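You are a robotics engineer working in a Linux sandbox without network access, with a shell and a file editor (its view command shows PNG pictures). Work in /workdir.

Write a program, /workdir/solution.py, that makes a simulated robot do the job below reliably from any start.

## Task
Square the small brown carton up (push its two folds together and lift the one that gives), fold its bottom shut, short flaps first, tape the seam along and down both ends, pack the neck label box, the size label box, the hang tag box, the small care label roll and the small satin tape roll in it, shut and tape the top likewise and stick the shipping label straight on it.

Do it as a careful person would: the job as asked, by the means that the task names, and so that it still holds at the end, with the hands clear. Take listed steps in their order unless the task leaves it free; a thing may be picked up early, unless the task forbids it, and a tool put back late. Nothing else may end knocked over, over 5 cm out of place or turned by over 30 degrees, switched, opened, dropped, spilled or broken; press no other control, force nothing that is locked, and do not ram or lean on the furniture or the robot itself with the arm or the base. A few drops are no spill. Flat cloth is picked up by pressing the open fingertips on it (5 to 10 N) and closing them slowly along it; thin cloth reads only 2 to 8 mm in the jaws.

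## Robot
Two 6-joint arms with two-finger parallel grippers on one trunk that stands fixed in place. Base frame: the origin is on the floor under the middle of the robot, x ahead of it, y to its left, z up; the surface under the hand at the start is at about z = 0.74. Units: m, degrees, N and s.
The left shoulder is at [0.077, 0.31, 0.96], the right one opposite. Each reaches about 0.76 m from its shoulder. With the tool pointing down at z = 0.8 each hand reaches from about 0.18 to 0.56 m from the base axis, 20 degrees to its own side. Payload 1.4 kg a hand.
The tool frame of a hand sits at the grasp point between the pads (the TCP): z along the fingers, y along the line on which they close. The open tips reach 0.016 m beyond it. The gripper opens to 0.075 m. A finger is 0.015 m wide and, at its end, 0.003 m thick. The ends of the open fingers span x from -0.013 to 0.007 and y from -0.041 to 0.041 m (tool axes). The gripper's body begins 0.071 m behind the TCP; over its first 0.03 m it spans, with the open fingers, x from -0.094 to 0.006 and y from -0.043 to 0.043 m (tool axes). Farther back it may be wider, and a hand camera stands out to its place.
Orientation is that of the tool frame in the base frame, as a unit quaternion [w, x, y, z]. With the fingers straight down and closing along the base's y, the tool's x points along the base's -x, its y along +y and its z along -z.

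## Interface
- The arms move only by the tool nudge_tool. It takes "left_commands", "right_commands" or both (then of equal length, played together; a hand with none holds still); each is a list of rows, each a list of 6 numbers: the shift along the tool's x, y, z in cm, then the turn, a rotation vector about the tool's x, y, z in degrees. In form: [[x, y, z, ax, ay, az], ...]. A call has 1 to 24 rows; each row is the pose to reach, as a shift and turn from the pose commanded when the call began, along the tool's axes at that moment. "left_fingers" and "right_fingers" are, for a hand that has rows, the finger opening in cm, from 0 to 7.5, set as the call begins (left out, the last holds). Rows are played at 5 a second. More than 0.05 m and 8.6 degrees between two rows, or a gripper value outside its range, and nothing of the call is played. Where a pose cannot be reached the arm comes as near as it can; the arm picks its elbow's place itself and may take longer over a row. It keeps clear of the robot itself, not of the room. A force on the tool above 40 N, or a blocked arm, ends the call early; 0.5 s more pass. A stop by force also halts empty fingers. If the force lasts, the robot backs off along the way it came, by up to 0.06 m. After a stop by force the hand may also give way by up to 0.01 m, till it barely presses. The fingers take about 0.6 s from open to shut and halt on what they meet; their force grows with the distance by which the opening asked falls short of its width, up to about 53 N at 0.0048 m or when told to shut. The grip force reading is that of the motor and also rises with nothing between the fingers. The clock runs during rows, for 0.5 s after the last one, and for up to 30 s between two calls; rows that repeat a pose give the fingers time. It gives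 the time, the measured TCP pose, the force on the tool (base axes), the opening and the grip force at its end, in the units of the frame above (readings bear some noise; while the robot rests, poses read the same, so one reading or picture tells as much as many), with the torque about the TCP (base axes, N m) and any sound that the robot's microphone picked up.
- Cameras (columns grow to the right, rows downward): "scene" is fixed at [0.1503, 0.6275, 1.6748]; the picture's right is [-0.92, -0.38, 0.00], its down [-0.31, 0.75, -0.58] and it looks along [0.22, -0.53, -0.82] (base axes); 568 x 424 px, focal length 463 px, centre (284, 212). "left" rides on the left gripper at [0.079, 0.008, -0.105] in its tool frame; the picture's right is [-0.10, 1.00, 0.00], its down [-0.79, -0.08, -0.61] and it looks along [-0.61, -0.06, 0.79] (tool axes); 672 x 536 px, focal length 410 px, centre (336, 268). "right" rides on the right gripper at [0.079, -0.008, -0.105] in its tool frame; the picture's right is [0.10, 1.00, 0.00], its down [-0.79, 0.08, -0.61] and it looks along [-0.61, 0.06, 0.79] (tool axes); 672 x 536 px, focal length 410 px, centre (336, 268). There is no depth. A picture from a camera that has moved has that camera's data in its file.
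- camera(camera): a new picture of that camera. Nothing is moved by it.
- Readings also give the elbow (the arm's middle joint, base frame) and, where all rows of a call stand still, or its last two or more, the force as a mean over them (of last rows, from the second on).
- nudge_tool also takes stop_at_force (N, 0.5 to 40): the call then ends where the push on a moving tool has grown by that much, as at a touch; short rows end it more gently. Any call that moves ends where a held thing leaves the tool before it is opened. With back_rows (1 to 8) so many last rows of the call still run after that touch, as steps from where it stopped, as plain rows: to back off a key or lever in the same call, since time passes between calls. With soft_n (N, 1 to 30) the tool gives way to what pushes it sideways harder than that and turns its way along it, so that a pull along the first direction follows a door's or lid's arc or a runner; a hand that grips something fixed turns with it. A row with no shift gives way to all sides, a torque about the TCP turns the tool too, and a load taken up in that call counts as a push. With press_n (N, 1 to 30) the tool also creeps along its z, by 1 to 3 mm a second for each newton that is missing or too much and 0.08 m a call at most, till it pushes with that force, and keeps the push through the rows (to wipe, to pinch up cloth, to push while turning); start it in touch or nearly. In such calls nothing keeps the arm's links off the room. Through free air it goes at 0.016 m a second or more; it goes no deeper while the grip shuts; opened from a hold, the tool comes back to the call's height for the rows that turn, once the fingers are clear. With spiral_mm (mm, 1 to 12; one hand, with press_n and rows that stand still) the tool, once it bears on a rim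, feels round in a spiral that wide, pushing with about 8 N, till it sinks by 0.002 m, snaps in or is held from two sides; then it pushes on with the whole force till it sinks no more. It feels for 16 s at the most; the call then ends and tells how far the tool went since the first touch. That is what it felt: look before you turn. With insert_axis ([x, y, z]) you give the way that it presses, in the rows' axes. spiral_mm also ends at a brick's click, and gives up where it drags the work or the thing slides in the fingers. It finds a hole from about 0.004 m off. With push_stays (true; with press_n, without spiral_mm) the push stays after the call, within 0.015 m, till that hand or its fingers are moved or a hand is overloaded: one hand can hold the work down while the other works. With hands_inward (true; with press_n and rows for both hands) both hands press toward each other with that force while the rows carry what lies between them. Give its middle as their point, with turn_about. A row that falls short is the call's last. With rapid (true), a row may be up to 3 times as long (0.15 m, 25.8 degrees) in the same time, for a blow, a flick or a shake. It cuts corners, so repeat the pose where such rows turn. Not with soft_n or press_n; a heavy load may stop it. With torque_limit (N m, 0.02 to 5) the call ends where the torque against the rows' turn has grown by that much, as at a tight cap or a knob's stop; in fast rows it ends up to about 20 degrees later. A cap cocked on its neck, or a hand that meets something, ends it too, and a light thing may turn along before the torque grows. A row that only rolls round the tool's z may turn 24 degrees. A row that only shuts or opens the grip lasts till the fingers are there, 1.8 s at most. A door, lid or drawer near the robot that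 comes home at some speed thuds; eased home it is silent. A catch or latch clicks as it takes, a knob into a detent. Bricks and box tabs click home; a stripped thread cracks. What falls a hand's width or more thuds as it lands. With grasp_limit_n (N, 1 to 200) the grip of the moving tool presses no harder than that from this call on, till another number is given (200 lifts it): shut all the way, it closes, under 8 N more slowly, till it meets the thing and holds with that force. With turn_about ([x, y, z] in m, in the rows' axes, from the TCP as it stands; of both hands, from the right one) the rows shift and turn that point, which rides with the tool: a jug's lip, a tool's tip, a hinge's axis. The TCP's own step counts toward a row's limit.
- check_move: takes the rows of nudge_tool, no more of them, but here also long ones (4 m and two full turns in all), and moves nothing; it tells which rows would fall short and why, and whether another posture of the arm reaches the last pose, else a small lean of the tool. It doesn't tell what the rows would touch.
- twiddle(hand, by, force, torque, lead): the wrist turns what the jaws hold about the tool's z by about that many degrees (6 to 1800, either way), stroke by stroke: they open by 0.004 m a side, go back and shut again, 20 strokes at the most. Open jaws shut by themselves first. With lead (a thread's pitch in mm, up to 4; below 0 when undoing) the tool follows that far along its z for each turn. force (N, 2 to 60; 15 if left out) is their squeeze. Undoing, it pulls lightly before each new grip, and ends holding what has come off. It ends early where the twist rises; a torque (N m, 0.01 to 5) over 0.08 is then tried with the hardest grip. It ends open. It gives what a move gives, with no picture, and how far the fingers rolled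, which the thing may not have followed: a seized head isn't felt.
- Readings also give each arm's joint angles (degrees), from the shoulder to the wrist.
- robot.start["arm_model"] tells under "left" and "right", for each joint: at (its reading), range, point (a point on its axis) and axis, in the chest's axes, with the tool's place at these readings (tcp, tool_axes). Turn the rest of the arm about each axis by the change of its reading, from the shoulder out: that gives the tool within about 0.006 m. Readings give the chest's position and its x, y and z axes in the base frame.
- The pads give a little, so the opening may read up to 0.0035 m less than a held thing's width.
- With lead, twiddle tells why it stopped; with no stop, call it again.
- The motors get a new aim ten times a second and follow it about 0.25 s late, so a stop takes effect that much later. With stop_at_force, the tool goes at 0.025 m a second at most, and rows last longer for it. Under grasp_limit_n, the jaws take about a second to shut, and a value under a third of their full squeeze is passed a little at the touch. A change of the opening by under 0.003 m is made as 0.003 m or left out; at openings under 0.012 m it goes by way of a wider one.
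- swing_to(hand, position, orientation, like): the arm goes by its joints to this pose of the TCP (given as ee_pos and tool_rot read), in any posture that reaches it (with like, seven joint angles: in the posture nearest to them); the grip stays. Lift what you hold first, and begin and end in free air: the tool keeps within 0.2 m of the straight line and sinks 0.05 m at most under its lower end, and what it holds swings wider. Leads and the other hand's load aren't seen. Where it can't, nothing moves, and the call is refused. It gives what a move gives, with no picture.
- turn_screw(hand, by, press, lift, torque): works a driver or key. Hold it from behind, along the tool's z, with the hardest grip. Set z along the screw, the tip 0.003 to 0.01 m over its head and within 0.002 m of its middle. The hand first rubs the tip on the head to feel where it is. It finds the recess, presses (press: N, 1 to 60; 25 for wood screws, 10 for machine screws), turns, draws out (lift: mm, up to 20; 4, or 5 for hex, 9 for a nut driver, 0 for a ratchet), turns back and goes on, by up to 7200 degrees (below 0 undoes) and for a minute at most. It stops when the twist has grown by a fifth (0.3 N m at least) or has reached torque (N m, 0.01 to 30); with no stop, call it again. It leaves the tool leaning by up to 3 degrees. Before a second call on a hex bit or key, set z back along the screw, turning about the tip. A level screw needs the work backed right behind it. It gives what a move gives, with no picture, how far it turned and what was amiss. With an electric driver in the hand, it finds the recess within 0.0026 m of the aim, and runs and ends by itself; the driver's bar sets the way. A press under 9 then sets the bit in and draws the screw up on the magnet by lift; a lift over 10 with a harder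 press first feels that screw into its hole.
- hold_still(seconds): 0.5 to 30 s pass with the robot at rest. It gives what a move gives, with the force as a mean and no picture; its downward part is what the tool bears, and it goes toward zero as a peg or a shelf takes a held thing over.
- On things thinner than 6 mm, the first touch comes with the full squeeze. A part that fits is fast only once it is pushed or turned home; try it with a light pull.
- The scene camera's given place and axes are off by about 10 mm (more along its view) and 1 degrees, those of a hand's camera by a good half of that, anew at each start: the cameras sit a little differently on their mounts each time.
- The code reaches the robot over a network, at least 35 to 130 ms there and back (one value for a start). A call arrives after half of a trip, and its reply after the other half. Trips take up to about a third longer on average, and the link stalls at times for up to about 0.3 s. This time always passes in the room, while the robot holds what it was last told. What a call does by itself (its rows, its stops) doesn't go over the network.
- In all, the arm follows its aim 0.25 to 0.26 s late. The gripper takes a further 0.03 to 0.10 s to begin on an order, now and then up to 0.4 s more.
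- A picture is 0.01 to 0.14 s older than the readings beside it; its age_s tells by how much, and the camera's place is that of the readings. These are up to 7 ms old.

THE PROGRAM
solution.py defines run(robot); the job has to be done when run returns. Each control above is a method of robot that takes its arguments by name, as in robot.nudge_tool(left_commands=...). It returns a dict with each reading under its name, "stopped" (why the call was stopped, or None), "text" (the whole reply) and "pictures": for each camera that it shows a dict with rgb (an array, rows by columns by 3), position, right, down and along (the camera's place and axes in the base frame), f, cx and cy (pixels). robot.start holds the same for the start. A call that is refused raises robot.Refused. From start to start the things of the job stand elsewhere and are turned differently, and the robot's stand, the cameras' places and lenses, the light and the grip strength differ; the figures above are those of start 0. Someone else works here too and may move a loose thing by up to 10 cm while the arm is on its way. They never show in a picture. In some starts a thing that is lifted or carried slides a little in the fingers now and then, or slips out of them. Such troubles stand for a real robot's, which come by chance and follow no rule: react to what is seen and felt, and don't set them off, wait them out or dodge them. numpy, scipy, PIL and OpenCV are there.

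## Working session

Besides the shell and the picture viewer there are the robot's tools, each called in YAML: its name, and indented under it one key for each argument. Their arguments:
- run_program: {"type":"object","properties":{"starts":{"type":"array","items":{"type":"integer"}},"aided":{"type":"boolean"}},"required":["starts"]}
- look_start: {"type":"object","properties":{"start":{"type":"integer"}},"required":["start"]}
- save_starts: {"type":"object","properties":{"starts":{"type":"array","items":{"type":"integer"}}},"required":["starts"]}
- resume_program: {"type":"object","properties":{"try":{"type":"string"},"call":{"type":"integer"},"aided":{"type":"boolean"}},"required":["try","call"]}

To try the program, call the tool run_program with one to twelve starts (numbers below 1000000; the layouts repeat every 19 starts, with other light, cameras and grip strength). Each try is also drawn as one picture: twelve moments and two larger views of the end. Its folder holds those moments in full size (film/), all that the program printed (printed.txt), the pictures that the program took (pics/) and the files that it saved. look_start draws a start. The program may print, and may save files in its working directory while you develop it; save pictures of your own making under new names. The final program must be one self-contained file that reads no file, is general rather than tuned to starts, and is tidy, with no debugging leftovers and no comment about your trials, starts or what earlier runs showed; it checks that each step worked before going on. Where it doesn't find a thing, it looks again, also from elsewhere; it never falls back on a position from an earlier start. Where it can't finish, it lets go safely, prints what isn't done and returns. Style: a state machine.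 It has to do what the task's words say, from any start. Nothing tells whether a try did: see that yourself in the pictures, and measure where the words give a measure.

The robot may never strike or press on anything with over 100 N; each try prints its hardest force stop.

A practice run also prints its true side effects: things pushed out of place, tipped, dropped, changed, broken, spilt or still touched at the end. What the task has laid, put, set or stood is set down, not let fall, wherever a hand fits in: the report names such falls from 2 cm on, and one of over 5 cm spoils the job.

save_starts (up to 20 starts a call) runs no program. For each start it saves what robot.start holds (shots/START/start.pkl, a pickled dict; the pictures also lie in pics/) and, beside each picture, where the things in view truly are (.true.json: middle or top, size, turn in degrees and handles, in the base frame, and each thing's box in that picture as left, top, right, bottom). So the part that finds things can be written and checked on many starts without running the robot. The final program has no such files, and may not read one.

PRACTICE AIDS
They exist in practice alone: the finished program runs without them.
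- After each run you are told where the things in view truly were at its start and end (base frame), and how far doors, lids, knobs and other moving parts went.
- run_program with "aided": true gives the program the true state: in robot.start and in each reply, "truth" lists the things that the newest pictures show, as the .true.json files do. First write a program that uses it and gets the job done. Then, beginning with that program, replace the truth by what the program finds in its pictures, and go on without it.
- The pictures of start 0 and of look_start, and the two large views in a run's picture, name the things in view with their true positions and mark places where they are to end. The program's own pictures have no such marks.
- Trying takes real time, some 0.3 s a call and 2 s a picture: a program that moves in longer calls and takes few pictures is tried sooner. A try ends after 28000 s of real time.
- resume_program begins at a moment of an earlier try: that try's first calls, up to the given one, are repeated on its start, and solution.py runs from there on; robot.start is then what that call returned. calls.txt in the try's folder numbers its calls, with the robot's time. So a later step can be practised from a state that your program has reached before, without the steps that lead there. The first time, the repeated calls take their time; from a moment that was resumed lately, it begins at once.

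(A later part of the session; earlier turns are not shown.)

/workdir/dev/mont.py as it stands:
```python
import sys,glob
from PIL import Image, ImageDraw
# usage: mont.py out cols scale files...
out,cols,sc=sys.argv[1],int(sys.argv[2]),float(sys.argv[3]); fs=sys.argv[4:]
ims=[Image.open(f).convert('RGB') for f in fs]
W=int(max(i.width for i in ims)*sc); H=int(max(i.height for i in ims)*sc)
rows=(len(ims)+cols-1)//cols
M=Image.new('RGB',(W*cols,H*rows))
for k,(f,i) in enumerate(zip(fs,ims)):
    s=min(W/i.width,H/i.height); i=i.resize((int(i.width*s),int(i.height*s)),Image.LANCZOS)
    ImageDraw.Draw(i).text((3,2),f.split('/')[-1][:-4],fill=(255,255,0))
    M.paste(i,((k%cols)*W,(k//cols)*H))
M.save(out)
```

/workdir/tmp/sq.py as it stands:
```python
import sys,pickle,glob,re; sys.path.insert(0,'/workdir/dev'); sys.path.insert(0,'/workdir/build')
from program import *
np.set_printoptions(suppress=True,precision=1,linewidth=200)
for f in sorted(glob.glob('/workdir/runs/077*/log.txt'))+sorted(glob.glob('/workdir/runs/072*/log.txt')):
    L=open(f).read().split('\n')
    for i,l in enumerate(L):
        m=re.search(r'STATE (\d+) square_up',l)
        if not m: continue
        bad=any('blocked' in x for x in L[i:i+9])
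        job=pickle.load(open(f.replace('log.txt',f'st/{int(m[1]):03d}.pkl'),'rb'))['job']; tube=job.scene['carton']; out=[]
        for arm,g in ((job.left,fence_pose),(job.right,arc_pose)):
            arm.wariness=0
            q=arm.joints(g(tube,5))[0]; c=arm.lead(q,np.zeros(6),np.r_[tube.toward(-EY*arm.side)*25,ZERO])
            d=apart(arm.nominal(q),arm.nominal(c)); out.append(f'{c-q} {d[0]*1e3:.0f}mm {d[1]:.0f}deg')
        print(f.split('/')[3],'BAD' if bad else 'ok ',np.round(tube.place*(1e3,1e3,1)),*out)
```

```bash
cd /workdir && cat dev/sq.py && cat solution.py && cat dev/stub.py && cat dev/harness.py
```

```text
from harness import *
import harness
def wall(spy):
    for n,v in spy.truth.items():
        if n.endswith('left wall'): return v['now']
        if n.endswith('right wall'): return v['now']
        if n.endswith('back wall'): return 180-v['now']
def trial(job,ll,lz,rl,rz,forces=(7,10,13,16,19,22),lift=.008):
    spy=job.rig.robot; left,right=job.arms; tube=job.carton
    T=spy.truth['small brown carton']; c=apply(spy.to_world,vec(*T['centre'])); tube=replace(tube,x=c[0],y=c[1],yaw=T['yaw']+90+azimuth(spy.to_world[:3,0])); job.scene.note(tube)
    inward={arm:tube.toward(-EY*arm.side) for arm in job.arms}
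    def P_(arm,z,out=0):
        lean=ll if arm is left else rl; y=LENGTH/2+.003+out if arm is left else -LENGTH/2-WIDTH-.003-out
        return tip_at(down(tube.yaw,0,lean),tube.over(0,y,z/1000))
    job.move({arm:P_(arm,30,.013) for arm in job.arms},0.0)
    job.play(*(arm.to(P_(arm,0,.013),step=.012) for arm in job.arms))
    job.play(*(arm.stay(2,-3.5*EZ) for arm in job.arms))
    floor={arm:1000*np.clip(arm.lag[2],-.004,.004) for arm in job.arms}; Z={left:lz+floor[left],right:rz+floor[right]}
    job.play(*(arm.to(P_(arm,Z[arm],.012),P_(arm,Z[arm]),step=.004,push=[ZERO]) for arm in job.arms))
    job.play(*(arm.stay(2,2*inward[arm]) for arm in job.arms))
    out=[f'z{1000*left.lag[2]:.1f},{1000*right.lag[2]:.1f}']
    for F in forces:
        job.play(*(arm.stay(3,F*inward[arm]) for arm in job.arms))
        job.play(left.stay(1),right.to(P_(right,Z[right]+1000*lift),step=.003))
        w=wall(spy); out.append(f'{F}:{w:.1f}/{spy.truth["small brown carton"]["tilt"]}')
        if w>3.5: break
        job.play(left.stay(1),right.to(P_(right,Z[right]),step=.004))
    out.append(f'z{1000*left.lag[2]:.1f},{1000*right.lag[2]:.1f}')
    job.play(*(arm.stay(4,ZERO) for arm in job.arms))
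    job.play(*(arm.to(P_(arm,Z[arm]+3,.02),P_(arm,50,.02)) for arm in job.arms))
    w=wall(spy)
    if w>2.15:
        T=tip_at(down(tube.yaw,0,0),tube.over(0,-.1,.03)); job.play(right.to(raised(T,.03),T,raised(T,-.019))); job.play(right.stay(6,-6*EZ)); job.play(right.to(raised(T,.02),push=[ZERO]))
    print(ll,lz,rl,rz,*out,'rest',w,wall(spy))
def go(robot,variants,**k):
    job=harness.run(robot,until='square_up',**k); scene_pic(job)
    for v in variants:
        try: trial(job,*v)
        except Setback as e: print(v,e); job.let_go()
def cage(job,ll,lz,rl,w,forces=(7,10,13,16,19),lift=.008):
    spy=job.rig.robot; left,right=job.arms; tube=job.carton; w/=1000
    T=spy.truth['small brown carton']; c=apply(spy.to_world,vec(*T['centre'])); tube=replace(tube,x=c[0],y=c[1],yaw=T['yaw']+90+azimuth(spy.to_world[:3,0])); job.scene.note(tube)
    inward={arm:tube.toward(-EY*arm.side) for arm in job.arms}
    def P_(arm,z,out=0):
        if arm is left: return tip_at(down(tube.yaw,0,ll),tube.over(0,LENGTH/2+.003+out,z/1000))
        R=down(tube.yaw,0,rl); return tip_at(R,tube.over(0,-LENGTH/2-WIDTH-out,.0122+z/1000)-R@EY*w/2+tube.toward(EY)*w*cos(rl))
    out0={left:.011,right:w/2}
    job.move({arm:P_(arm,30,out0[arm]) for arm in job.arms},0.0)
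    job.play(*(arm.to(P_(arm,0,out0[arm]),step=.012,grip=w*(arm is right)) for arm in job.arms))
    job.play(*(arm.stay(2,-3.5*EZ) for arm in job.arms))
    floor={arm:1000*np.clip(arm.lag[2],-.004,.004) for arm in job.arms}; Z={left:lz+floor[left],right:floor[right]}
    job.play(*(arm.to(P_(arm,Z[arm]),step=.004,push=[2*inward[arm]-EZ]) for arm in job.arms))
    job.play(*(arm.stay(2,4*inward[arm]-EZ) for arm in job.arms))
    out=[f'fl{floor[left]:.1f},{floor[right]:.1f} z{1000*left.lag[2]:.1f},{1000*right.lag[2]:.1f} w{1000*right.width:.1f}']
    for F in forces:
        job.play(*(arm.stay(3,F*inward[arm]-EZ*(arm is left)) for arm in job.arms))
        if F==forces[0]: spy.camera(camera='right'); scene_pic(job)
        job.play(left.stay(1),right.to(P_(right,Z[right]+1000*lift),step=.003))
        a=wall(spy); out.append(f'{F}:{a:.1f}/{spy.truth["small brown carton"]["tilt"]}')
        if a>3.5: break
        job.play(left.stay(1),right.to(P_(right,Z[right]),step=.004))
    out.append(f'z{1000*left.lag[2]:.1f},{1000*right.lag[2]:.1f} w{1000*right.width:.1f}')
    job.play(*(arm.stay(4,ZERO) for arm in job.arms))
    job.play(*(arm.to(P_(arm,Z[arm]+15,.01),P_(arm,50,.02)) for arm in job.arms))
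    print(ll,lz,rl,w*1000,*out)
def go2(robot,variants,**k):
    job=harness.run(robot,until='square_up',**k); scene_pic(job)
    for v in variants:
        try: cage(job,*v)
        except Setback as e: print(v,e); job.let_go()
import sys; sys.path.insert(0,'/workdir/dev')
import sq
def run(robot): sq.go2(robot,[(-26,2,14,16),(-13,1,14,16),(-26,2,18,16),(-26,2,10,16),(-26,2,22,16),(-26,2,7,16),(-26,0,14,16),(-26,4,14,16),(-26,2,18,13)],resume=('080_start0',8))
import sys; sys.path.insert(0,'/workdir/dev')
import harness
def run(robot): harness.run(robot, most=7)
"""solution.py stub: harness.run(robot, resume=('061_start11', 23), until='tape', most=4). Logs to log.txt, overlays ov/, states st/."""
import sys,os,pickle,time,shutil,traceback,builtins; sys.path.insert(0,'/workdir/build'); sys.path.insert(0,'/workdir/dev')
import program as P
from program import *
from offline import overlay,classes
np.set_printoptions(suppress=True,precision=1,linewidth=250)
def mm(v): return '('+','.join(f'{1000*x:.0f}' for x in v)+')'
def short(t):
    if t is None: return 'None'
    s=f'{t.name} {mm((t.x,t.y))} {t.yaw:.1f}'
    if isinstance(t,Carton): s+=f' {t.stance} w{t.wall:.0f} n{t.near:.0f} f{t.far:.0f} r{t.right:.0f} l{t.left:.0f}'
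    return s
class Spy:
    def __init__(s,robot):
        s.robot,s.Refused,s.start=robot,robot.Refused,robot.start; s.calls=0; s.t=robot.start['time_s']; s.truth={}; s.last=robot.start; s.pics=0
        s.to_world=np.eye(4); s.f=open('log.txt','w',buffering=1)
    def log(s,*a): print(f'{s.calls:3d} {s.t:5.0f}',*a,file=s.f)
    def __getattr__(s,name):
        def call(**k):
            try: r=getattr(s.robot,name)(**k)
            except s.Refused as e: s.log('REFUSED',name,str(e)[:300]); raise
            s.calls+=1; s.pics+=name=='camera'; s.t=r.get('time_s',s.t); s.truth={t['name']:t for t in r.get('truth',[])}
            if name!='camera': s.last=r
            for l in r.get('text','').split('\n'):
                if any(w in l for w in ('heard','leant','out of reach','stopped','short')) and not l.startswith('truth'): s.log('  TEXT',l[:240])
            return r
        return call
    def true(s,thing):
        "truth minus estimate, world frame"
        T=next((v for n,v in s.truth.items() if n.endswith(thing.name) and 'centre' in v),None)
        if T is None: return ''
        c=apply(s.to_world,vec(*T['centre'])); yaw=T['yaw']+azimuth(s.to_world[:3,0])
        if isinstance(thing,Carton):
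            mine=min(thing.panels()[0][[0,2]],key=lambda p:math.dist(p,c)); out=f'err {mm(c-mine)} {wrap(yaw+90-thing.yaw,180):.0f} tilt {T["tilt"]}'
            for n,v in s.truth.items():
                if 'carton' in n and 'now' in v and (n.endswith('left wall') or ('flap' in n and ('top' in n)==(thing.stance=='upright'))): out+=f' {n.split()[3][0] if "flap" in n else "W"}{v["now"]:.0f}'
            return out
        return f'err {mm(c[:2]-thing.place[:2])} z{1000*c[2]:.0f} {wrap(yaw-thing.yaw+90*isinstance(thing,Label),thing.period):.0f} tilt {T.get("tilt")}'
def run(robot,resume=None,until=None,most=5,edit=None,count=999):
    spy=Spy(robot); os.makedirs('ov',exist_ok=True); os.makedirs('st',exist_ok=True); shutil.copy('/workdir/build/program.py','program.txt')
    n=0
    if resume:
        n=resume[1]; d=pickle.load(open(f'/workdir/runs/{resume[0]}/st/{n:03d}.pkl','rb')); job=d['job']
        spy.calls,spy.to_world=d['calls'],d['to_world']; job.rig.robot=spy; job.state=getattr(job,d['state']); job.rig.read(robot.start)
        if edit: edit(job)
    else: job=Job(spy)
    def where(): return '/'.join(f.name for f in traceback.extract_stack()[:-2] if f.filename.endswith('program.py') and f.name not in('step','play','move'))+':'+str([f.lineno for f in traceback.extract_stack() if f.filename.endswith('program.py') and f.name==(job.state.__name__)][:1])
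    play=Rig.play
    def logged(rig,*m,**o):
        try: play(rig,*m,**o)
        finally:
            w=where(); free='travel' in w; c=job.scene.get('carton')
            if job.state.__name__ in DETAIL and not free: show(job,w[-22:],*(x.arm for x in m))
            else: spy.log(' ',w,*(f'{x.arm.name[0].upper()} lag{mm(x.arm.lag)}'+('' if free else f' F{np.round(spy.last[x.arm.name+"_wrist_force"]).astype(int).tolist()} w{1000*x.arm.width:.1f}') for x in m),'|',spy.true(c) if c else '')
    Rig.play=logged
    seen=[0]
    def shown(kind,thing,views,r):
        spy.log('   ',kind,f'q{r[1]:.2f}',short(r[0]),'|',spy.true(r[0]),f'[ov{seen[0]}]')
        vs=sorted(views,key=lambda v:-(v.cover(r[0].marks())&v.clear).sum())[:2]
        if vs: cv2.imwrite(f'ov/{seen[0]}.jpg',np.hstack([overlay(v,[r[0]]) for v in vs])[:420,:,::-1])
        if len(views)<5:
            keep=[(v.arm.name,v.q,v.width,v.other,v.lens,v.focal,cv2.imencode('.png',v.rgb)[1]) for v in views]
            pickle.dump((thing,r,keep,dict(job.scene),n),open(f'ov/{seen[0]}.pkl','wb'))
        seen[0]+=1; return r
    fit0,find0,share0=P.fit,P.find,Eyes.taped
    P.fit=lambda t,v,s,o=(): shown('fit',t,v,fit0(t,v,s,o))
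    P.find=lambda t,v,s,o: shown('find',t,v,find0(t,v,s,o))
    def share(*a):
        r=share0(*a); spy.log('    share',r,'pic',spy.pics); return r
    Eyes.taped=share
    look0=Eyes.look
    def look(*a,**k):
        r=look0(*a,**k)
        if job.state.__name__ in DETAIL: scene_pic(job)
        return r
    Eyes.look=look
    cal=P.calibrate
    def calibrate(arms,views,carton):
        pickle.dump([(v.arm.name,v.q,v.width,v.other,v.lens,v.focal,cv2.imencode('.png',v.rgb)[1]) for v in views],open('survey.pkl','wb'))
        c=cal(arms,views,carton); T=spy.truth.get('small brown carton')
        if T: spy.to_world=pose(rot_z(c.yaw),(c.x,c.y,0))@inverse(pose(rot_z(T['yaw']+90),(*T['centre'][:2],0)))
        spy.log('calibrated',short(c),T and (T['centre'],T['yaw']),*(a.offset for a in arms)); return c
    P.calibrate=calibrate
    P.print=lambda *a: (spy.log('PRINT',*a),builtins.print(f'{spy.t:.0f}',*a))
    base=sum(job.setbacks.values())
    try:
        while job.state:
            name=job.state.__name__; state,job.state,job.rig.robot=job.state,None,None
            pickle.dump(dict(job=job,state=name,calls=spy.calls,to_world=spy.to_world),open(f'st/{n:03d}.pkl','wb')); job.state,job.rig.robot=state,spy
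            spy.log(f'STATE {n} {name}')
            if name==until or sum(job.setbacks.values())-base>=most or count==0: break
            job.step(); n+=1; count-=1
            if name=='survey' and job.layout:
                L=job.layout; spy.log('LAYOUT',*(short(t)[7:24] for t in (L.blank,L.bottom,L.spit,L.top)),short(L.parked)); pickle.dump((job.scene,L.table),open('scene.pkl','wb'))
    except Exception: spy.log(traceback.format_exc()); print(traceback.format_exc(limit=-2))
    print('end',n,job.state and job.state.__name__,len(job.done)); return job
def show(job,tag,*arms):
    "truth of carton parts in the frame of the scene's carton"
    spy=job.rig.robot; c=job.carton; I=inverse(c.frame)@spy.to_world; out=[]
    for n,v in sorted(spy.truth.items()):
        k=n.replace('small brown carton','').split()
        if 'carton' not in n or 'inside' in n: continue
        if not k or k==['back','wall']: out.append(('F' if not k else 'B')+mm(apply(I,vec(*v['centre'])))+(f'y{wrap(v["yaw"]+azimuth(I[:3,0])+90,180):.0f}' if not k else ''))
        if 'now' in v and (k==['left','wall'] or 'flap' in k) and abs(v['now'])>1.5: out.append(f'{k[0][0]}{k[1][0]}{v["now"]:.0f}')
    spy.log('SHOW',tag,*out,*(a.name[0].upper()+mm(rot_z(-c.yaw)@a.lag)+'ff'+nn(rot_z(-c.yaw)@a.push[:3])+'+'+nn(rot_z(-c.yaw)@residual(a)) for a in arms))
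def nn(v): return '('+','.join(f'{x:.1f}' for x in v)+')'
DETAIL=set()
def residual(arm):
    "extra force at the fingertips that the joint errors show"
    T=arm.goal; p=apply(T,vec(-.008,0,.008)); J=np.column_stack([(apply(arm.tool(arm.aim+.01*e),vec(-.008,0,.008))-p)/rad(.01) for e in np.eye(6)])
    w=1/STIFFNESS; return np.linalg.lstsq(J.T*w[:,None],rad(arm.aim-arm.q),rcond=None)[0]
def scene_pic(job): job.rig.robot.camera(camera='scene')
def gunshow(job,tag):
    "true roller centre in the carton's frame (across, along, over the lid) and the gun's true axis"
    spy=job.rig.robot; scene_pic(job); g=spy.truth.get('red tape gun'); c=job.carton; I=inverse(c.frame)@spy.to_world
    exp=inverse(c.frame)@job.right.actual@inverse(TAPING_GRIP)
    if not g: spy.log('GUN',tag,'unseen',job.rig.sounds); return
    m,h=apply(I,vec(*g['centre'])),apply(I,vec(*g['handles'][0]))
    H=vec(-.0935,-.019,0); d=m-h; ang=math.atan2(-d[1],-d[2])-math.atan2(.019,.0935)
    R=np.column_stack([(0,-math.sin(ang),-math.cos(ang)),(0,-math.cos(ang),math.sin(ang)),-EX])
    spy.log('GUN',tag,'centre',mm(m-EZ*LID),'read',mm(exp[:3,3]-EZ*LID),'lean %.1f'%deg(ang),'dx',mm(d[:1]),'roller',mm(m+R@ROLLER-EZ*LID),'read',mm(apply(exp,ROLLER)-EZ*LID),g['yaw'],g['tilt'],'res',nn(rot_z(-c.yaw)@residual(job.right)),job.rig.sounds,spy.true(c))
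```

```bash
cd /workdir && sed -n 1,260p src/k_job.py
```

```text
# ------------------------------------------------------------------------------------------------ the job

def require(condition, trouble):
    if not condition:
        raise Setback(trouble)


def near(thing, other, distance, angle):
    return math.dist(thing.place[:2], other.place[:2]) < distance and abs(wrap(thing.yaw - other.yaw)) < angle


class Job:
    """The state machine. A state is a method that does one step and returns the next state."""
    SETBACKS, VISITS = 5, 30
    STEPS = ('carton squared up', 'bottom shut and taped', 'goods packed', 'top shut and taped', 'label stuck on',
             'tape gun put back')

    def __init__(self, robot):
        self.rig, self.scene = Rig(robot), Scene()
        self.eyes, self.layout = Eyes(self.rig, self.scene), None
        self.arms = self.left, self.right = self.rig.arms
        self.state, self.done = self.survey, set()
        self.setbacks, self.visits = collections.Counter(), collections.Counter()
        self.unpacked, self.gun_home, self.taken = [good.name for good in GOODS], None, {}

    def run(self):
        while self.state:
            self.step()
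        missing = [step for step in self.STEPS if step not in self.done]
        print('Not done: ' + '; '.join(missing) if missing else 'The job is done.')

    def step(self):
        name = self.state.__name__
        key = name, len(self.done), len(self.unpacked)
        self.visits[key] += 1
        try:
            require(self.visits[key] <= self.VISITS, 'no headway')
            self.state = self.state()
        except Setback as setback:
            print(f'{name}: {setback}')
            self.setbacks[key] += 1
            self.let_go()
            self.state = self.after_setback(name) if self.setbacks[key] <= self.SETBACKS else self.after_failure(name)

    def after_setback(self, name):
        """Most states look first and can simply be tried again; the others go by way of one that does."""
        detours = {self.review_tube: ('square_up', 'stand_up'), self.review_station: ('bring_to_station',),
                   self.review_flaps: ('fold_short_flaps', 'fold_far_flap', 'fold_near_flap', 'tape', 'check_tape'),
                   self.review_turn: ('turn_over', 'pack'), self.check_label: ('stick_label',)}
        return next((review for review, names in detours.items() if name in names), self.state)

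    def after_failure(self, name):
        if name == 'withdraw':
            return None
        return self.return_gun if self.gun_home and name != 'return_gun' else self.withdraw

    @property
    def carton(self):
        return self.scene['carton']

    @property
    def station(self):
        return self.layout.bottom if self.carton.stance == 'inverted' else self.layout.top

    # Moves that several states use.

    def play(self, *motions, **options):
        self.rig.play(*motions, **options)

    def move(self, goals, grip=None, past=(), rest=0):
        self.rig.travel(goals, self.scene.boxes(*past), grip, rest=rest)

    def lift(self, *arms, height=0.04):
        """Takes the push off and draws the hands up, and back if they cannot go straight up."""
        def way_out(arm):
            T = arm.goal
            ends = [shifted(raised(T, height * up), -T[:3, 2] * height * (1 - up)) for up in (1, 0.5, 0)]
            return next((end for end in ends if arm.room(end) > 2), ends[-1])

        self.play(*(arm.to(way_out(arm), push=[ZERO]) for arm in arms))

    def take(self, arm, thing, T, width, held, load=None, limit=200):
        """Goes down from the hover, grips, lifts and makes sure that the thing has come along."""
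        self.play(arm.to(raised(T, 0.025), T))
        self.play(arm.stay(5, grip=0.0), grasp_limit_n=limit)
        require(abs(arm.width - width) < 0.007, 'the fingers did not close on the thing')
        arm.held, arm.load, self.taken[arm] = held, load, (thing, T)
        self.play(arm.to(raised(T, 0.05)))
        require(abs(arm.width - width) < 0.007, 'the thing slipped out')

    def release(self, arm, opening):
        arm.load = None
        self.play(arm.stay(1))
        self.play(arm.stay(3, grip=min(opening, OPEN)), grasp_limit_n=200)
        arm.held = None
        self.taken.pop(arm, None)

    def put(self, arm, T, past=()):
        """Sets what the hand holds down on the table."""
        width = arm.width
        self.move({arm: raised(T, 0.05)}, past=past)
        require(abs(arm.width - width) < 0.007, 'the thing slipped out')
        self.play(arm.to(raised(T, 0.002), step=0.012))
        self.release(arm, width + 0.024)
        self.lift(arm, height=0.055)

    def let_go(self):
        """Puts back what the hands hold, notes where a thing that has slipped out fell, and draws the hands clear."""
        for arm in self.arms:
            with contextlib.suppress(Setback):
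                if arm in self.taken and arm.width > 0.01:
                    self.put(arm, self.taken[arm][1], self.taken[arm][:1])
            if arm in self.taken:
                thing, T = self.taken.pop(arm)
                under = arm.actual @ inverse(T) @ thing.frame
                self.scene.note(thing.placed((*under[:2, 3], azimuth(under[:3, 0]))))
            arm.held = arm.load = None
        with contextlib.suppress(Setback):
            self.play(*(arm.stay(3, [ZERO], min(OPEN, arm.width + 0.015)) for arm in self.arms), grasp_limit_n=200)
        for arm in self.arms:
            with contextlib.suppress(Setback):
                for _ in range(4):
                    self.lift(arm)
                    if box_gaps(*arm.balls(arm.aim), self.scene.boxes() or FIXTURES).min() > 0.005:
                        break

    def pick(self, grasp):
        """Takes a good after a last look at it, and gives its place."""
        arm, good = grasp.arm, grasp.good
        other, hover = self.rig.other(arm), raised(grasp.pose(grasp.aligned(good)), HOVER)
        self.move({arm: hover, other: other.rest}, grasp.opening, rest=2)
        glimpsed = self.eyes.glance(good, arm)
        seen = glimpsed or self.eyes.look(good, [arm])
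        require(near(seen, good, 0.03, 15), f'the {good.name} is not where it was')
        if not glimpsed:
            self.move({arm: hover}, grasp.opening)
        good = grasp.aligned(seen)
        T = grasp.pose(good)
        self.take(arm, good, T, good.size[1], good.balls(T), limit=15)
        return good

    def relocate(self, grasp, place):
        good = self.pick(grasp)
        self.put(grasp.arm, grasp.pose(place), [good])
        if not self.eyes.glance(self.scene.note(place), grasp.arm):
            self.eyes.look(place, [grasp.arm])

    # The states.

    def survey(self):
        for arm in self.arms:
            self.rig.synchronise(arm, 0.005)
        self.rig.table = self.eyes.survey()
        self.layout = Layout(self.rig, self.scene)
        return self.clear_space

    def clear_space(self):
        """Moves the goods out of the room that the carton and the hands need."""
        packing = replace(self.layout.spit, stance='upright')
        stowage = Stowage(self.layout, self.unpacked, packing, self.layout.keep_out(self.carton))
        for good in stowage.misplaced():
            if relocation := stowage.relocation(good):
                self.relocate(*relocation)
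                return self.clear_space
            print(f'there is no better place for the {good.name} yet')
        return self.drag_blank

    def drag_blank(self):
        """Slides the flat carton to its station under the fingertips of both hands."""
        blank = self.eyes.look(self.carton, self.arms)
        if near(blank, self.layout.blank, 0.018, 6):
            return self.square_up
        route = [blank, *self.layout.route(blank)]
        ways = {arm: self.layout.dragging(arm, route) for arm in self.arms}
        self.move({arm: raised(way[0], 0.04) for arm, way in ways.items()}, 0.0)
        self.play(*(arm.to(way[0]) for arm, way in ways.items()))
        self.play(*(arm.stay(2, -4 * EZ) for arm in self.arms))
        strides = {arm: np.diff(np.array(way)[:, :3, 3], axis=0) for arm, way in ways.items()}
        self.scene.note(route[-1])
        self.play(*(arm.along(way[1:], [2.8 * d / max(np.linalg.norm(d), 0.004) - 4 * EZ for d in strides[arm]])
                    for arm, way in ways.items()))
        self.lift(*self.arms)
        return self.drag_blank

    def square_up(self):
        """Pushes the two folds together and lifts the right one, well past square since the card springs back."""
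        tube, left, right = self.carton, self.left, self.right
        inward = {arm: tube.toward(-EY * arm.side) for arm in self.arms}
        guides = {left: fence_pose, right: arc_pose}
        beside = {arm: shifted(guides[arm](tube, 2), -0.011 * inward[arm] - 0.001 * EZ) for arm in self.arms}
        self.move({arm: raised(T, 0.04) for arm, T in beside.items()}, 0.0)
        self.play(*(arm.to(T, step=0.012) for arm, T in beside.items()))
        self.play(*(arm.stay(2, -3.5 * EZ) for arm in self.arms))
        floor = {arm: np.clip(arm.lag[2], -0.004, 0.004) for arm in self.arms}

        def guided(arm, wall):
            return raised(guides[arm](tube, wall), floor[arm])

        def squeeze(arm, wall):
            return inward[arm] * np.interp(wall, (8, 14, 25, 50, 100), (21, 19, 8, 3, 2)) - EZ * (arm is left)

        self.play(*(arm.to(guided(arm, tube.wall), step=0.004, push=[2 * inward[arm]]) for arm in self.arms))
        self.play(*(arm.stay(8, squeeze(arm, tube.wall)) for arm in self.arms))
        stages = [tube.wall] + [wall for wall in (8, 14, 25, 50, OVERBEND) if wall > tube.wall + 1]
        for start, end in zip(stages, stages[1:]):
            walls = steps(start, end, 1.5 if end < 15 else 3)
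            self.play(*(arm.along([guided(arm, wall) for wall in walls], [squeeze(arm, wall) for wall in walls])
                        for arm in self.arms))
            require(abs(right.lag @ inward[right] - 0.005) < 0.028, 'the fold did not give')
        self.scene.note(replace(tube, wall=SPRUNG))
        self.rig.wait(1)
        self.play(right.along([guided(right, wall) for wall in steps(OVERBEND, 40, 4)], ZERO))
        self.play(*(arm.to(shifted(arm.goal, 0.04 * EZ - 0.05 * inward[arm]), push=[ZERO]) for arm in self.arms))
        return self.review_tube

    def review_tube(self):
        """Sees how far the tube has got: still flat, open, or standing."""
        lying = self.carton if self.carton.stance == 'lying' else replace(self.layout.blank, wall=SPRUNG)
        tube = self.eyes.look(self.carton, self.arms, [self.layout.stood, replace(lying, wall=8.0), lying], wall=12)
        if tube.stance != 'lying':
            return self.bring_to_station
        if tube.wall > 38:
            return self.stand_up
        if tube.wall < 6:
            self.scene.note(replace(tube, wall=2.0))
            return self.drag_blank
        return self.square_up

    def stand_up(self):
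        """Pinches the upper bottom flap and swings the tube up to stand on its top flaps."""
        right = self.right
        entry, swing = self.layout.righting(self.carton)
        self.move({self.left: self.left.rest, right: entry[0]}, 0.06)
        self.play(right.to(*entry[1:], step=0.02))
        self.play(right.along(padded(line(entry[-1], swing[0], 0.012), 6), grip=0.0))
        require(right.width > 0.001, 'the fingers missed the flap')
        self.scene.note(self.layout.stood)
        self.play(right.to(*swing[1:-1], step=0.018))
        self.play(right.to(swing[-1], step=0.01))
        self.play(right.stay(3, grip=0.04))
        self.play(right.to(shifted(swing[-1], EZ * 0.01 - swing[-1][:3, 2] * 0.04)))
        return self.review_tube

    def bring_to_station(self):
        """Carries the carton by its short flaps to where it is shut, and sets its corners square."""
        carton, station = self.carton, self.station
        if near(carton, station, 0.02, 6) and abs(carton.wall - 90) < 6:
            self.done.add('carton squared up')
            return self.park_gun
        lift, pull = (0.012, 2 * EZ) if carton.stance == 'upright' else (0.006, ZERO)
        self.move({arm: pinch_pose(arm, carton, HOVER) for arm in self.arms}, 0.04)
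        self.play(*(arm.to(pinch_pose(arm, carton)) for arm in self.arms))
        self.play(*(arm.stay(4, grip=0.0) for arm in self.arms))
        require(min(arm.width for arm in self.arms) > 0.001, 'the fingers missed a flap')
        self.play(*(arm.to(pinch_pose(arm, carton, lift), step=0.006, push=pull) for arm in self.arms))
        stops = [replace(station, wall=91.0)]
        if carton.wall < 80:
            stops.insert(0, sheared(self.layout.stood))
        for stop in stops:
            route = passing(self.carton, stop)
```

```bash
cd /workdir && cat src/b_arm.py && sed -n 1,70p src/i_handling.py && ls runs/084_start0/pics | head -30; cat runs/084_start0/printed.txt
```

```text
# -------------------------------------------------------------------------------------------------- arms

JOINT_LOW = vec(-148, -88, 2, -88, 2, -118)
JOINT_HIGH = vec(173, 118, 175, 88, 178, 118)
STIFFNESS = vec(80, 80, 80, 10, 10, 10)
SHOULDER_OUT, UPPER_ARM, FOREARM, WRIST_LINK, HAND_LENGTH, HAND_OFFSET = 0.02, 0.264, 0.2522, 0.0726, 0.16774, 0.04397
ELBOW_BEND = 13.77
LEAST_BEND = 18  # with a straighter elbow the joints' friction reads as a great force on the tool
OPEN = 0.075
TRUNK = [block((-0.167, -0.45, 0.79), (0.167, 0.45, 0.86)), block((-0.07, -0.025, 0.85), (-0.02, 0.025, 1.55)),
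         *(block((0.015, y - 0.045, 0.85), (0.105, y + 0.045, 0.98)) for y in (0.3, -0.3))]
LEAN_ANGLES = np.repeat((1, 2, 3, 4.5, 6, 8, 10, 12), len(SPHERE))
LEANS = turned(np.tile(SPHERE, (8, 1)) * LEAN_ANGLES[:, None])


@dataclass
class Motion:
    """What one arm does in a call: joint rows, the wrench it exerts in each, and a finger opening."""
    arm: 'Arm'
    rows: list
    push: object = None
    grip: float = None


class Arm:
    """Kinematics, calibration and command state of one arm.

    The joints are soft springs with dry friction, so each command leads its aim by the friction and by
    the deflection that the wanted push and the load will cause.
    """

    def __init__(self, name):
        self.name = name
        self.side = 1 if name == 'left' else -1
        self.root = vec(0.06, 0.3 * self.side, 0.96)
        self.offset, self.base, self.mount, self.calibrated = np.zeros(6), np.eye(4), np.eye(4), False
        self.lens, self.focal = np.eye(4), 1.0
        self.q, self.width = np.zeros(6), OPEN
        self.command, self.aim, self.heading, self.push = np.eye(4), np.zeros(6), np.zeros(6), np.zeros(6)
        self.load, self.held, self.wariness = None, None, 0.0

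    def chain(self, Q):
        """Uncalibrated tool axes, tool point, joint points and link directions for many postures."""
        q = np.atleast_2d(Q)
        out = np.stack([cos(q[:, 0]), -self.side * sin(q[:, 0]), 0 * q[:, 0]], 1)
        across = np.stack([-out[:, 1], out[:, 0], out[:, 2]], 1)

        def tilted(angle):
            return out * sin(angle)[:, None] + EZ * cos(angle)[:, None]

        pitch = q[:, 1:4].sum(1)
        shoulder = self.root + SHOULDER_OUT * out
        elbow = shoulder + UPPER_ARM * tilted(q[:, 1])
        knuckle = elbow + FOREARM * tilted(q[:, 1] + q[:, 2] - ELBOW_BEND)
        ahead, below = tilted(pitch), tilted(pitch + 90)
        wrist = knuckle + WRIST_LINK * ahead
        swing, roll = self.side * (q[:, 4:5] - 90), -self.side * q[:, 5:6]
        z = ahead * cos(swing) + across * sin(swing)
        x = below * cos(roll) + np.cross(z, below) * sin(roll)
        R = np.stack([x, np.cross(z, x), z], 2)
        return R, wrist + HAND_LENGTH * z + HAND_OFFSET * x, (shoulder, elbow, knuckle, wrist), (across, below)

    def nominal(self, q):
        R, p = self.chain(q)[:2]
        return pose(R[0], p[0])

    def tool(self, q):
        return self.base @ self.nominal(q + self.offset)

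    @property
    def goal(self):
        return self.tool(self.aim)

    @property
    def actual(self):
        return self.tool(self.q)

    @property
    def lag(self):
        """How far the fingertips are from where they are meant to be."""
        return apply(self.actual, FINGERTIP) - apply(self.goal, FINGERTIP)

    @property
    def rest(self):
        return pose(down(0, 20), (0.3, 0.42 * self.side, 1.0))

    def bearing(self, point):
        return azimuth(point[:2] - self.root[:2])

    def solve(self, R, p):
        """Joint angles for many tool poses, and the room left to the nearest joint limit."""
        R, p = self.base[:3, :3].T @ R, apply(inverse(self.base), p)
        wrist = p - HAND_LENGTH * R[..., 2] - HAND_OFFSET * R[..., 0] - self.root
        x, z = np.broadcast_to(R[..., 0], wrist.shape), np.broadcast_to(R[..., 2], wrist.shape)
        yaw = np.arctan2(wrist[..., 1], wrist[..., 0])
        c, s = np.cos(yaw), np.sin(yaw)
        swing = np.arcsin(np.clip(z[..., 1] * c - z[..., 0] * s, -1, 1))
        pitch = np.arctan2(z[..., 0] * c + z[..., 1] * s, z[..., 2]) % (2 * math.pi)
        far = np.hypot(wrist[..., 0], wrist[..., 1]) - SHOULDER_OUT - WRIST_LINK * np.sin(pitch)
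        high = wrist[..., 2] - WRIST_LINK * np.cos(pitch)
        fold = (far ** 2 + high ** 2 - UPPER_ARM ** 2 - FOREARM ** 2) / (2 * UPPER_ARM * FOREARM)
        bend = np.arccos(np.clip(fold, -1, 1))
        lift = np.arctan2(far, high) - np.arctan2(FOREARM * np.sin(bend), UPPER_ARM + FOREARM * np.cos(bend))
        below = np.stack([c * np.cos(pitch), s * np.cos(pitch), -np.sin(pitch)], -1)
        roll = np.arctan2((x * np.cross(z, below)).sum(-1), (x * below).sum(-1))
        elbow = bend + rad(ELBOW_BEND)
        q = deg(np.stack([-self.side * yaw, lift, elbow, pitch - lift - elbow, math.pi / 2 + self.side * swing,
                          -self.side * roll], -1)) - self.offset
        return q, np.minimum(np.minimum(q - JOINT_LOW, JOINT_HIGH - q).min(-1), deg(bend) - LEAST_BEND)

    def postures(self, poses):
        T = np.reshape(poses, (-1, 4, 4))
        return self.solve(T[:, :3, :3], T[:, :3, 3])

    def room(self, poses):
        return self.postures(poses)[1].min()

    def joints(self, poses):
        """Joint angles for poses; one just out of reach is leant about its fingertips as little as will do."""
        def solved(R, p):
            Q, room = self.solve(R, p)
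            return Q, np.minimum(room, self.own_gap(Q) / 0.002 - 2)

        T = np.reshape(poses, (-1, 4, 4))
        Q, room = solved(T[:, :3, :3], T[:, :3, 3])
        for k in np.flatnonzero(room < 2):
            R = LEANS @ T[k, :3, :3]
            options, rooms = solved(R, apply(T[k], FINGERTIP) - R @ FINGERTIP)
            best = np.argmax(np.minimum(rooms, 2.5) - LEAN_ANGLES / 20 + rooms / 1000)
            if rooms[best] < -2:
                raise Setback(f'the {self.name} hand cannot reach a pose')
            Q[k] = options[best]
        return Q

    def lead(self, q, heading, push):
        """The joint angles to command so that the arm comes to rest at q while it exerts the push."""
        R, p, points, (across, below) = self.chain(q + self.offset)
        (shoulder, elbow, knuckle, wrist), z = (point[0] for point in points), R[0, :, 2]
        pivots = np.array([self.root, shoulder, elbow, knuckle, wrist, wrist])
        spins = np.array([-self.side * EZ, *[across[0]] * 3, -self.side * below[0], -self.side * z])
        force, moment = push[:3], push[3:]
        if self.load is not None:
            weight = EZ * 9.81 * self.load[0]
            force, moment = force + weight, moment + np.cross(R[0] @ self.load[1], weight)
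        torque = (spins * (np.cross(p[0] - pivots, force) + moment)).sum(1)
        masses = vec(1.47, 0.98, 0.47, 0.4, 0.6) * 9.81
        centres = np.array([(shoulder + elbow) / 2, (elbow + knuckle) / 2, (knuckle + wrist) / 2,
                            wrist + 0.03 * z, wrist + 0.09 * z])
        out = np.cross(across[0], EZ)
        on_shoulder = abs(masses @ (centres - shoulder) @ out)
        on_knuckle = abs(masses[2:] @ (centres[2:] - knuckle) @ out)
        friction = vec(0.48, 0.38 + 0.11 * on_shoulder, 1.02, 0.72 + 0.26 * on_knuckle, 0.92, 0.76)
        return np.clip(q + friction * heading + deg(torque / STIFFNESS), JOINT_LOW + 0.2, JOINT_HIGH - 0.2)

    def along(self, poses, push=None, grip=None):
        """A row for each pose. A single push is reached by the last row; a list gives one for each row."""
        return Motion(self, list(self.joints(poses)), push, grip)

    def to(self, *poses, step=0.015, push=None, grip=None):
        ends = [self.goal, *poses]
        return self.along([T for A, B in zip(ends, ends[1:]) for T in line(A, B, step)], push, grip)

    def stay(self, rows=3, push=None, grip=None):
        return Motion(self, [self.aim] * rows, push, grip)

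    def cover(self, Q, width=None, *loads):
        """Centres and radii of balls over the hand, its loads and the links of the uncalibrated arm."""
        R, p, (shoulder, elbow, knuckle, wrist), (across, below) = self.chain(Q)
        hand = hand_balls(round(self.width if width is None else width, 3))
        hand = np.vstack([hand, *(load for load in loads if load is not None)])
        back = np.cross(unit(knuckle - elbow), across)
        links = [(wrist - below * t, 0.032) for t in (0.045, 0.075)] + [((knuckle + wrist) / 2 - 0.038 * below, 0.033)]
        links += [(knuckle + across * t, 0.042) for t in (-0.012, 0.012)]
        links += [(elbow + (knuckle - elbow) * t + back * (0.04 - 0.018 * t), 0.041) for t in np.linspace(0, 0.85, 6)]
        links += [(shoulder + (elbow - shoulder) * t, 0.045) for t in (0.45, 0.65, 0.85, 1)]
        centres = np.concatenate([np.einsum('nij,kj->nki', R, hand[:, :3]) + p[:, None],
                                  np.stack([centre for centre, _ in links], 1)], 1)
        return centres, np.r_[hand[:, 3], [radius for _, radius in links]]

    def balls(self, Q, width=None, held=None):
        centres, radii = self.cover(np.atleast_2d(Q) + self.offset, width, self.held, held)
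        return apply(self.base, centres), radii

    def own_gap(self, Q, width=None):
        """The gap from the hand to the trunk and to its own upper arm, as the robot's controller reckons it."""
        centres, radii = self.cover(Q, width)
        shoulder, elbow = self.chain(Q)[2][:2]
        own = np.stack([shoulder + (elbow - shoulder) * t for t in np.linspace(0, 0.5, 6)]
                       + [0 * shoulder + self.root - EZ * depth for depth in (0.04, 0.08)], 1)
        hand = len(hand_balls(0.0)) + 2
        return np.minimum(ball_gaps(centres[:, :hand], radii[:hand], own, vec(*[0.049] * 6, 0.069, 0.069)),
                          box_gaps(centres, radii, TRUNK).min(1)) - self.wariness


@functools.lru_cache(None)
def hand_balls(width):
    """Balls (x, y, z, radius) over the gripper in the tool frame."""
    finger = ((1.5, 1.5, 13, 4.5), (0, 2.5, 5, 6), (-1, 3.5, -5, 7), (-13, 3.5, -5, 7), (-3, 6, -20, 9),
              (-24, 6, -20, 9), (-6, 10, -36, 12), (-36, 10, -36, 12), (-8, 14, -53, 14), (-36, 14, -53, 14),
              (-62, 14, -55, 14), (-84, 14, -58, 13))
    balls = [(x, side * (width * 500 + y), z, r) for x, y, z, r in finger for side in (1, -1)]
    balls += [(x, y, -77, 15) for x in (-83, -58, -32, -7) for y in (-32, -11, 11, 32)]
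    balls += [(-44, 0, z, 31) for z in (-112, -135, -158, -180)]
    balls += [(x, 0, -125, 11) for x in (0, 20, 40, 60)] + [(83, 0, -122, 21)]
    return np.array(balls) / 1000

# ------------------------------------------------------------------------------ how the hands take the carton

DRAG_SPOTS = {'left': [(x, y) for y in (0.06, 0.0) for x in (-0.03, -0.08, 0.03, 0.09)],
              'right': [(x, y) for y in (-0.19, -0.14) for x in (0.0, -0.06, 0.05, 0.1)]}
OVERBEND, SPRUNG, HANGING, SHUT = 112, 53, 44, 64


def drag_poses(arm, blanks, spot, turn):
    """The fingertips on one spot of the flat carton, as it passes through these places."""
    points = [blank.over(*spot, 0.009) for blank in blanks]
    return [tip_at(down(arm.bearing(point) + turn, 14 * cos(turn), -14 * sin(turn)), point) for point in points]


def fence_pose(tube, wall):
    """The left fingertips against the left fold of the lying tube; the hand leans off the rising wall."""
    lean = np.interp(wall, (20, 60, 100), (-13, -30, -52))
    return tip_at(down(tube.yaw, 0, lean), tube.over(0, LENGTH / 2 + 0.005, 0.001))


def arc_pose(tube, wall):
    """The right fingertips beside the right fold, which rises on an arc."""
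    lean, out, low = (np.interp(wall, (2, 7, 30, 70, 130), values)
                      for values in ((-8, -8, 0, 12, 30), (6, 6, 5, 4, 12), (8, 6, 10, 16, 16)))
    fold = vec(0, -LENGTH / 2 - WIDTH * cos(wall), CARD + WIDTH * sin(wall))
    return tip_at(down(tube.yaw, 0, lean), tube.over(*(fold - vec(0, out, low) / 1000)))


def righting_poses(tube, stood, slant):
    """The way in to the upper bottom flap of the lying tube, and the swing that stands it up."""
    def hand(pitch, yaw, point):
        return tip_at(rot_z(yaw) @ rot(EY, pitch) @ rot_z(slant) @ axes(EX, -EY), point)

    start = tube.over(-0.097, -WIDTH * cos(tube.wall), 1.5 * CARD + WIDTH * sin(tube.wall))
    end = stood.at(*stood.across / 2)
    entry = [hand(35, tube.yaw, start + tube.toward(d)) for d in ((-0.06, 0, 0.04), (-0.035, -0.01, 0), ZERO)]
    swing = [hand(35, tube.yaw, start + EZ * 0.045)]
    for pitch, height in ((42, 0.24), (60, 0.275), (80, 0.265), (93, 0.245), (93, 0.222)):
        share = np.interp(pitch, (35, 80), (0, 1))
        x, y, _ = start + (end - start) * share
        swing.append(hand(pitch, tube.yaw + (stood.yaw - tube.yaw) * share, vec(x, y, TABLE + height)))
    return entry, swing


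def pinch_pose(arm, carton, lift=0.0):
    """The fingers about the standing short flap on the arm's side."""
    point = carton.at(0, arm.side * (LENGTH + CARD) / 2, SHORT_HINGE + FLAP - 0.028 + lift)
    return tip_at(down(carton.yaw + carton.wall - 90, 35), point)


def passing(start, end, step=0.015, turn=4.0):
    """The states through which a carton passes, the last one included."""
    def state(carton):
        return vec(carton.x, carton.y, carton.yaw, carton.yaw + carton.wall)

    return [replace(end.placed(values), wall=values[3] - values[2])
            for values in steps(state(start), state(end), vec(step, step, turn, turn))]


def sheared(stood):
    """The standing tube pushed past square, to the stop of its folds, so that it then stays square."""
    return replace(stood, x=stood.x + 0.027, y=stood.y + 0.01, yaw=stood.yaw - 33, wall=138.0)


@dataclass(frozen=True)
class Fold:
    """Folds a flap by pressing the slanted edge of the shut fingers down on its free edge.

    The push is nearly vertical, so it pins the carton rather than shoving it. Lean, pitch and force are
    given at the flap angles KNOTS; bias is the share of the force that goes along the flap's edge, and
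    overlap is how far the fingertips lie in from that edge in the end.
133_right.json
133_right.png
134_scene.json
134_scene.png
143_right.json
143_right.png
144_scene.json
144_scene.png
169_right.json
169_right.png
170_scene.json
170_scene.png
195_right.json
195_right.png
196_scene.json
196_scene.png
219_right.json
219_right.png
220_scene.json
220_scene.png
244_right.json
244_right.png
245_scene.json
245_scene.png
269_right.json
269_right.png
270_scene.json
270_scene.png
294_right.json
294_right.png
end 8 square_up 0
-26 2 14 16.0 fl-0.1,-4.0 z1.1,-0.2 w16.1 7:2.0/1 10:2.0/1 13:2.0/1 16:3.0/2 19:3.1/2 z1.6,1.2 w17.5
-13 1 14 16.0 fl-0.8,-4.0 z0.7,0.3 w15.7 7:2.0/1 10:2.0/1 13:2.0/1 16:2.4/2 19:3.3/2 z1.3,1.7 w17.5
-26 2 18 16.0 fl0.3,-4.0 z1.6,0.0 w16.1 7:2.0/2 10:2.0/2 13:2.0/2 16:2.0/2 19:4.1/2 z3.7,0.4 w17.5
-26 2 10 16.0 fl0.5,-4.0 z0.7,0.1 w15.7 7:2.0/2 10:2.0/2 13:2.0/2 16:2.0/2 19:2.0/2 z4.0,1.4 w17.5
-26 2 22 16.0 fl0.5,-4.0 z2.0,0.1 w16.1 7:2.0/1 10:2.0/1 13:2.0/1 16:2.0/2 19:2.0/1 z4.8,1.6 w17.5
-26 2 7 16.0 fl0.7,-4.0 z1.7,0.2 w16.1 7:2.0/2 10:2.0/2 13:2.0/2 16:2.0/2 19:2.0/2 z5.6,0.8 w17.5
-26 0 14 16.0 fl0.1,-4.0 z1.3,0.3 w16.1 7:2.0/1 10:2.0/1 13:2.0/1 16:3.3/2 19:3.6/2 z2.7,-1.3 w17.5
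-26 4 14 16.0 fl0.5,-4.0 z-1.2,-0.0 w16.1 7:2.0/1 10:2.0/2 13:2.0/2 16:3.3/2 19:3.3/2 z2.4,1.1 w17.5
-26 2 18 13.0 fl0.4,-4.0 z0.6,0.3 w13.3 7:2.0/1 10:2.0/1 13:2.0/2 16:4.2/2 z2.0,0.1 w14.3
```

```bash
cd /workdir && ls runs/084_start0/pics | grep png | tr '\n' ' '; python dev/mont.py tmp/m.png 2 1 runs/084_start0/pics/133_right.png runs/084_start0/pics/134_scene.png runs/084_start0/pics/195_right.png runs/084_start0/pics/219_right.png; cat runs/082_start0/printed.txt runs/083_start0/printed.txt; sed -n 1,179p src/a_geometry.py | grep -n "def tip_at" -A8; grep -n "FINGERTIP\b" src/a_geometry.py
```

```text
133_right.png 134_scene.png 143_right.png 144_scene.png 169_right.png 170_scene.png 195_right.png 196_scene.png 219_right.png 220_scene.png 244_right.png 245_scene.png 269_right.png 270_scene.png 294_right.png 295_scene.png 318_right.png 319_scene.png 343_right.png 344_scene.png end 8 square_up 0
-13 1 -8 1 z0.1,-0.0 7:2.0/0 10:2.0/1 13:2.0/0 16:2.0/1 19:2.0/0 22:2.0/0 z1.7,1.0 rest 2.0 2.0
-26 3.5 -8 1 z-0.2,-0.3 7:2.0/0 10:2.0/0 13:2.0/0 16:2.0/1 19:2.0/0 22:2.0/0 z1.2,-0.7 rest 2.0 2.0
-26 3.5 26 9 z-0.7,-2.2 7:2.0/1 10:2.0/1 13:2.0/1 16:2.0/1 19:2.0/1 22:5.1/0 z1.0,0.1 rest 2.0 2.0
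-26 1.5 -8 1 z-0.7,-0.5 7:2.0/1 10:2.0/1 13:2.0/1 16:2.0/0 19:2.0/0 22:3.6/0 z0.9,-3.1 rest 2.0 2.0
-13 1 26 9 z0.2,-1.8 7:2.0/1 10:2.0/1 13:2.0/1 16:2.0/1 19:2.1/1 22:5.4/0 z1.5,0.4 rest 2.0 2.0
-26 3.5 26 11 z0.1,-2.1 7:2.0/1 10:2.0/1 13:2.6/1 16:4.9/0 z1.1,-0.7 rest 2.0 2.0
-26 3.5 26 7 z-1.4,-2.7 7:2.0/1 10:2.0/1 13:2.0/1 16:2.0/1 19:2.0/2 22:2.0/2 z-0.1,0.1 rest 2.0 2.0
-26 5 -8 1 z-0.6,-0.1 7:2.0/0 10:2.0/0 13:2.0/1 16:2.0/0 19:2.0/0 22:2.0/0 z1.2,-0.4 rest 2.0 2.0
-26 3.5 5 9 z-1.1,-4.1 7:2.0/1 10:2.0/1 13:2.0/1 16:2.0/1 19:2.0/1 22:2.0/1 z1.5,-1.6 rest 2.0 2.0
-13 1 -8 1 z0.1,-0.4 7:2.0/0 10:2.0/0 13:2.0/1 16:2.0/0 19:2.0/0 22:2.0/0 z1.5,-0.3 rest 2.0 2.0
end 8 square_up 0
-26 1.5 26 11 z-0.5,-1.1 7:2.0/1 10:2.0/1 13:2.0/1 16:5.0/0 z0.7,1.0 rest 2.0 2.0
-26 1.5 26 12.5 z-0.4,-1.7 7:2.0/1 10:2.0/1 13:2.0/1 16:5.2/0 z0.5,0.4 rest 2.0 2.0
-26 1.5 26 14 z0.0,-1.4 7:2.0/1 10:2.0/2 13:2.0/0 16:2.0/0 19:2.0/0 22:2.0/0 z35.1,34.7 rest 2.0 2.0
-26 0 26 12.5 z2.0,-1.2 7:2.0/1 10:2.0/2 13:2.0/0 16:2.0/0 19:2.0/0 22:2.0/0 z37.0,33.0 rest 2.0 2.0
-13 1 26 12.5 z0.3,-2.5 7:2.0/1 10:2.0/2 13:3.3/1 16:6.1/0 z1.9,0.7 rest 2.0 2.0
-26 3.5 26 12.5 z-1.3,-2.4 7:2.0/1 10:2.2/1 13:3.5/1 16:6.3/0 z0.3,1.4 rest 2.0 2.0
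-26 5.5 26 12.5 z-1.1,-2.4 7:2.0/1 10:2.0/1 13:3.3/1 16:6.1/0 z0.3,0.6 rest 2.0 2.0
-26 1.5 18 12.5 z-0.0,-2.5 7:2.0/1 10:2.0/1 13:3.7/1 z1.4,-1.1 rest 2.0 2.0
-26 1.5 35 12.5 z-0.2,-2.2 7:2.0/1 10:2.0/1 13:2.5/1 16:6.1/0 z1.0,1.8 rest 2.0 2.0
-26 1.5 26 9.5 z-0.4,-2.1 7:2.0/1 10:2.0/1 13:2.0/1 16:2.0/1 19:2.0/1 22:6.2/0 z1.6,2.6 rest 2.0 2.0
-26 1.5 26 15.5 z-0.3,-1.8 7:2.0/1 10:2.0/0 13:2.0/0 16:2.0/0 19:2.0/0 22:2.0/0 z40.7,32.9 rest 2.0 2.0
-26 1.5 26 17 z-0.6,-3.3 7:2.0/0 10:2.0/0 13:2.0/0 16:2.0/0 19:2.0/0 22:2.0/0 z47.6,35.1 rest 2.0 2.0
134:def tip_at(R, point):
135-    """The tool pose that has the ends of the fingers at a point."""
136-    return pose(R, point - R @ FINGERTIP)
137-
138-
139-SIGNS = np.array(list(itertools.product((-1, 1), repeat=3)))
140-SPHERE = unit([way for way in itertools.product((-1, 0, 1), repeat=3) if any(way)])
141-
142-
131:FINGERTIP = vec(0.001, 0, 0.017)
136:    return pose(R, point - R @ FINGERTIP)
```

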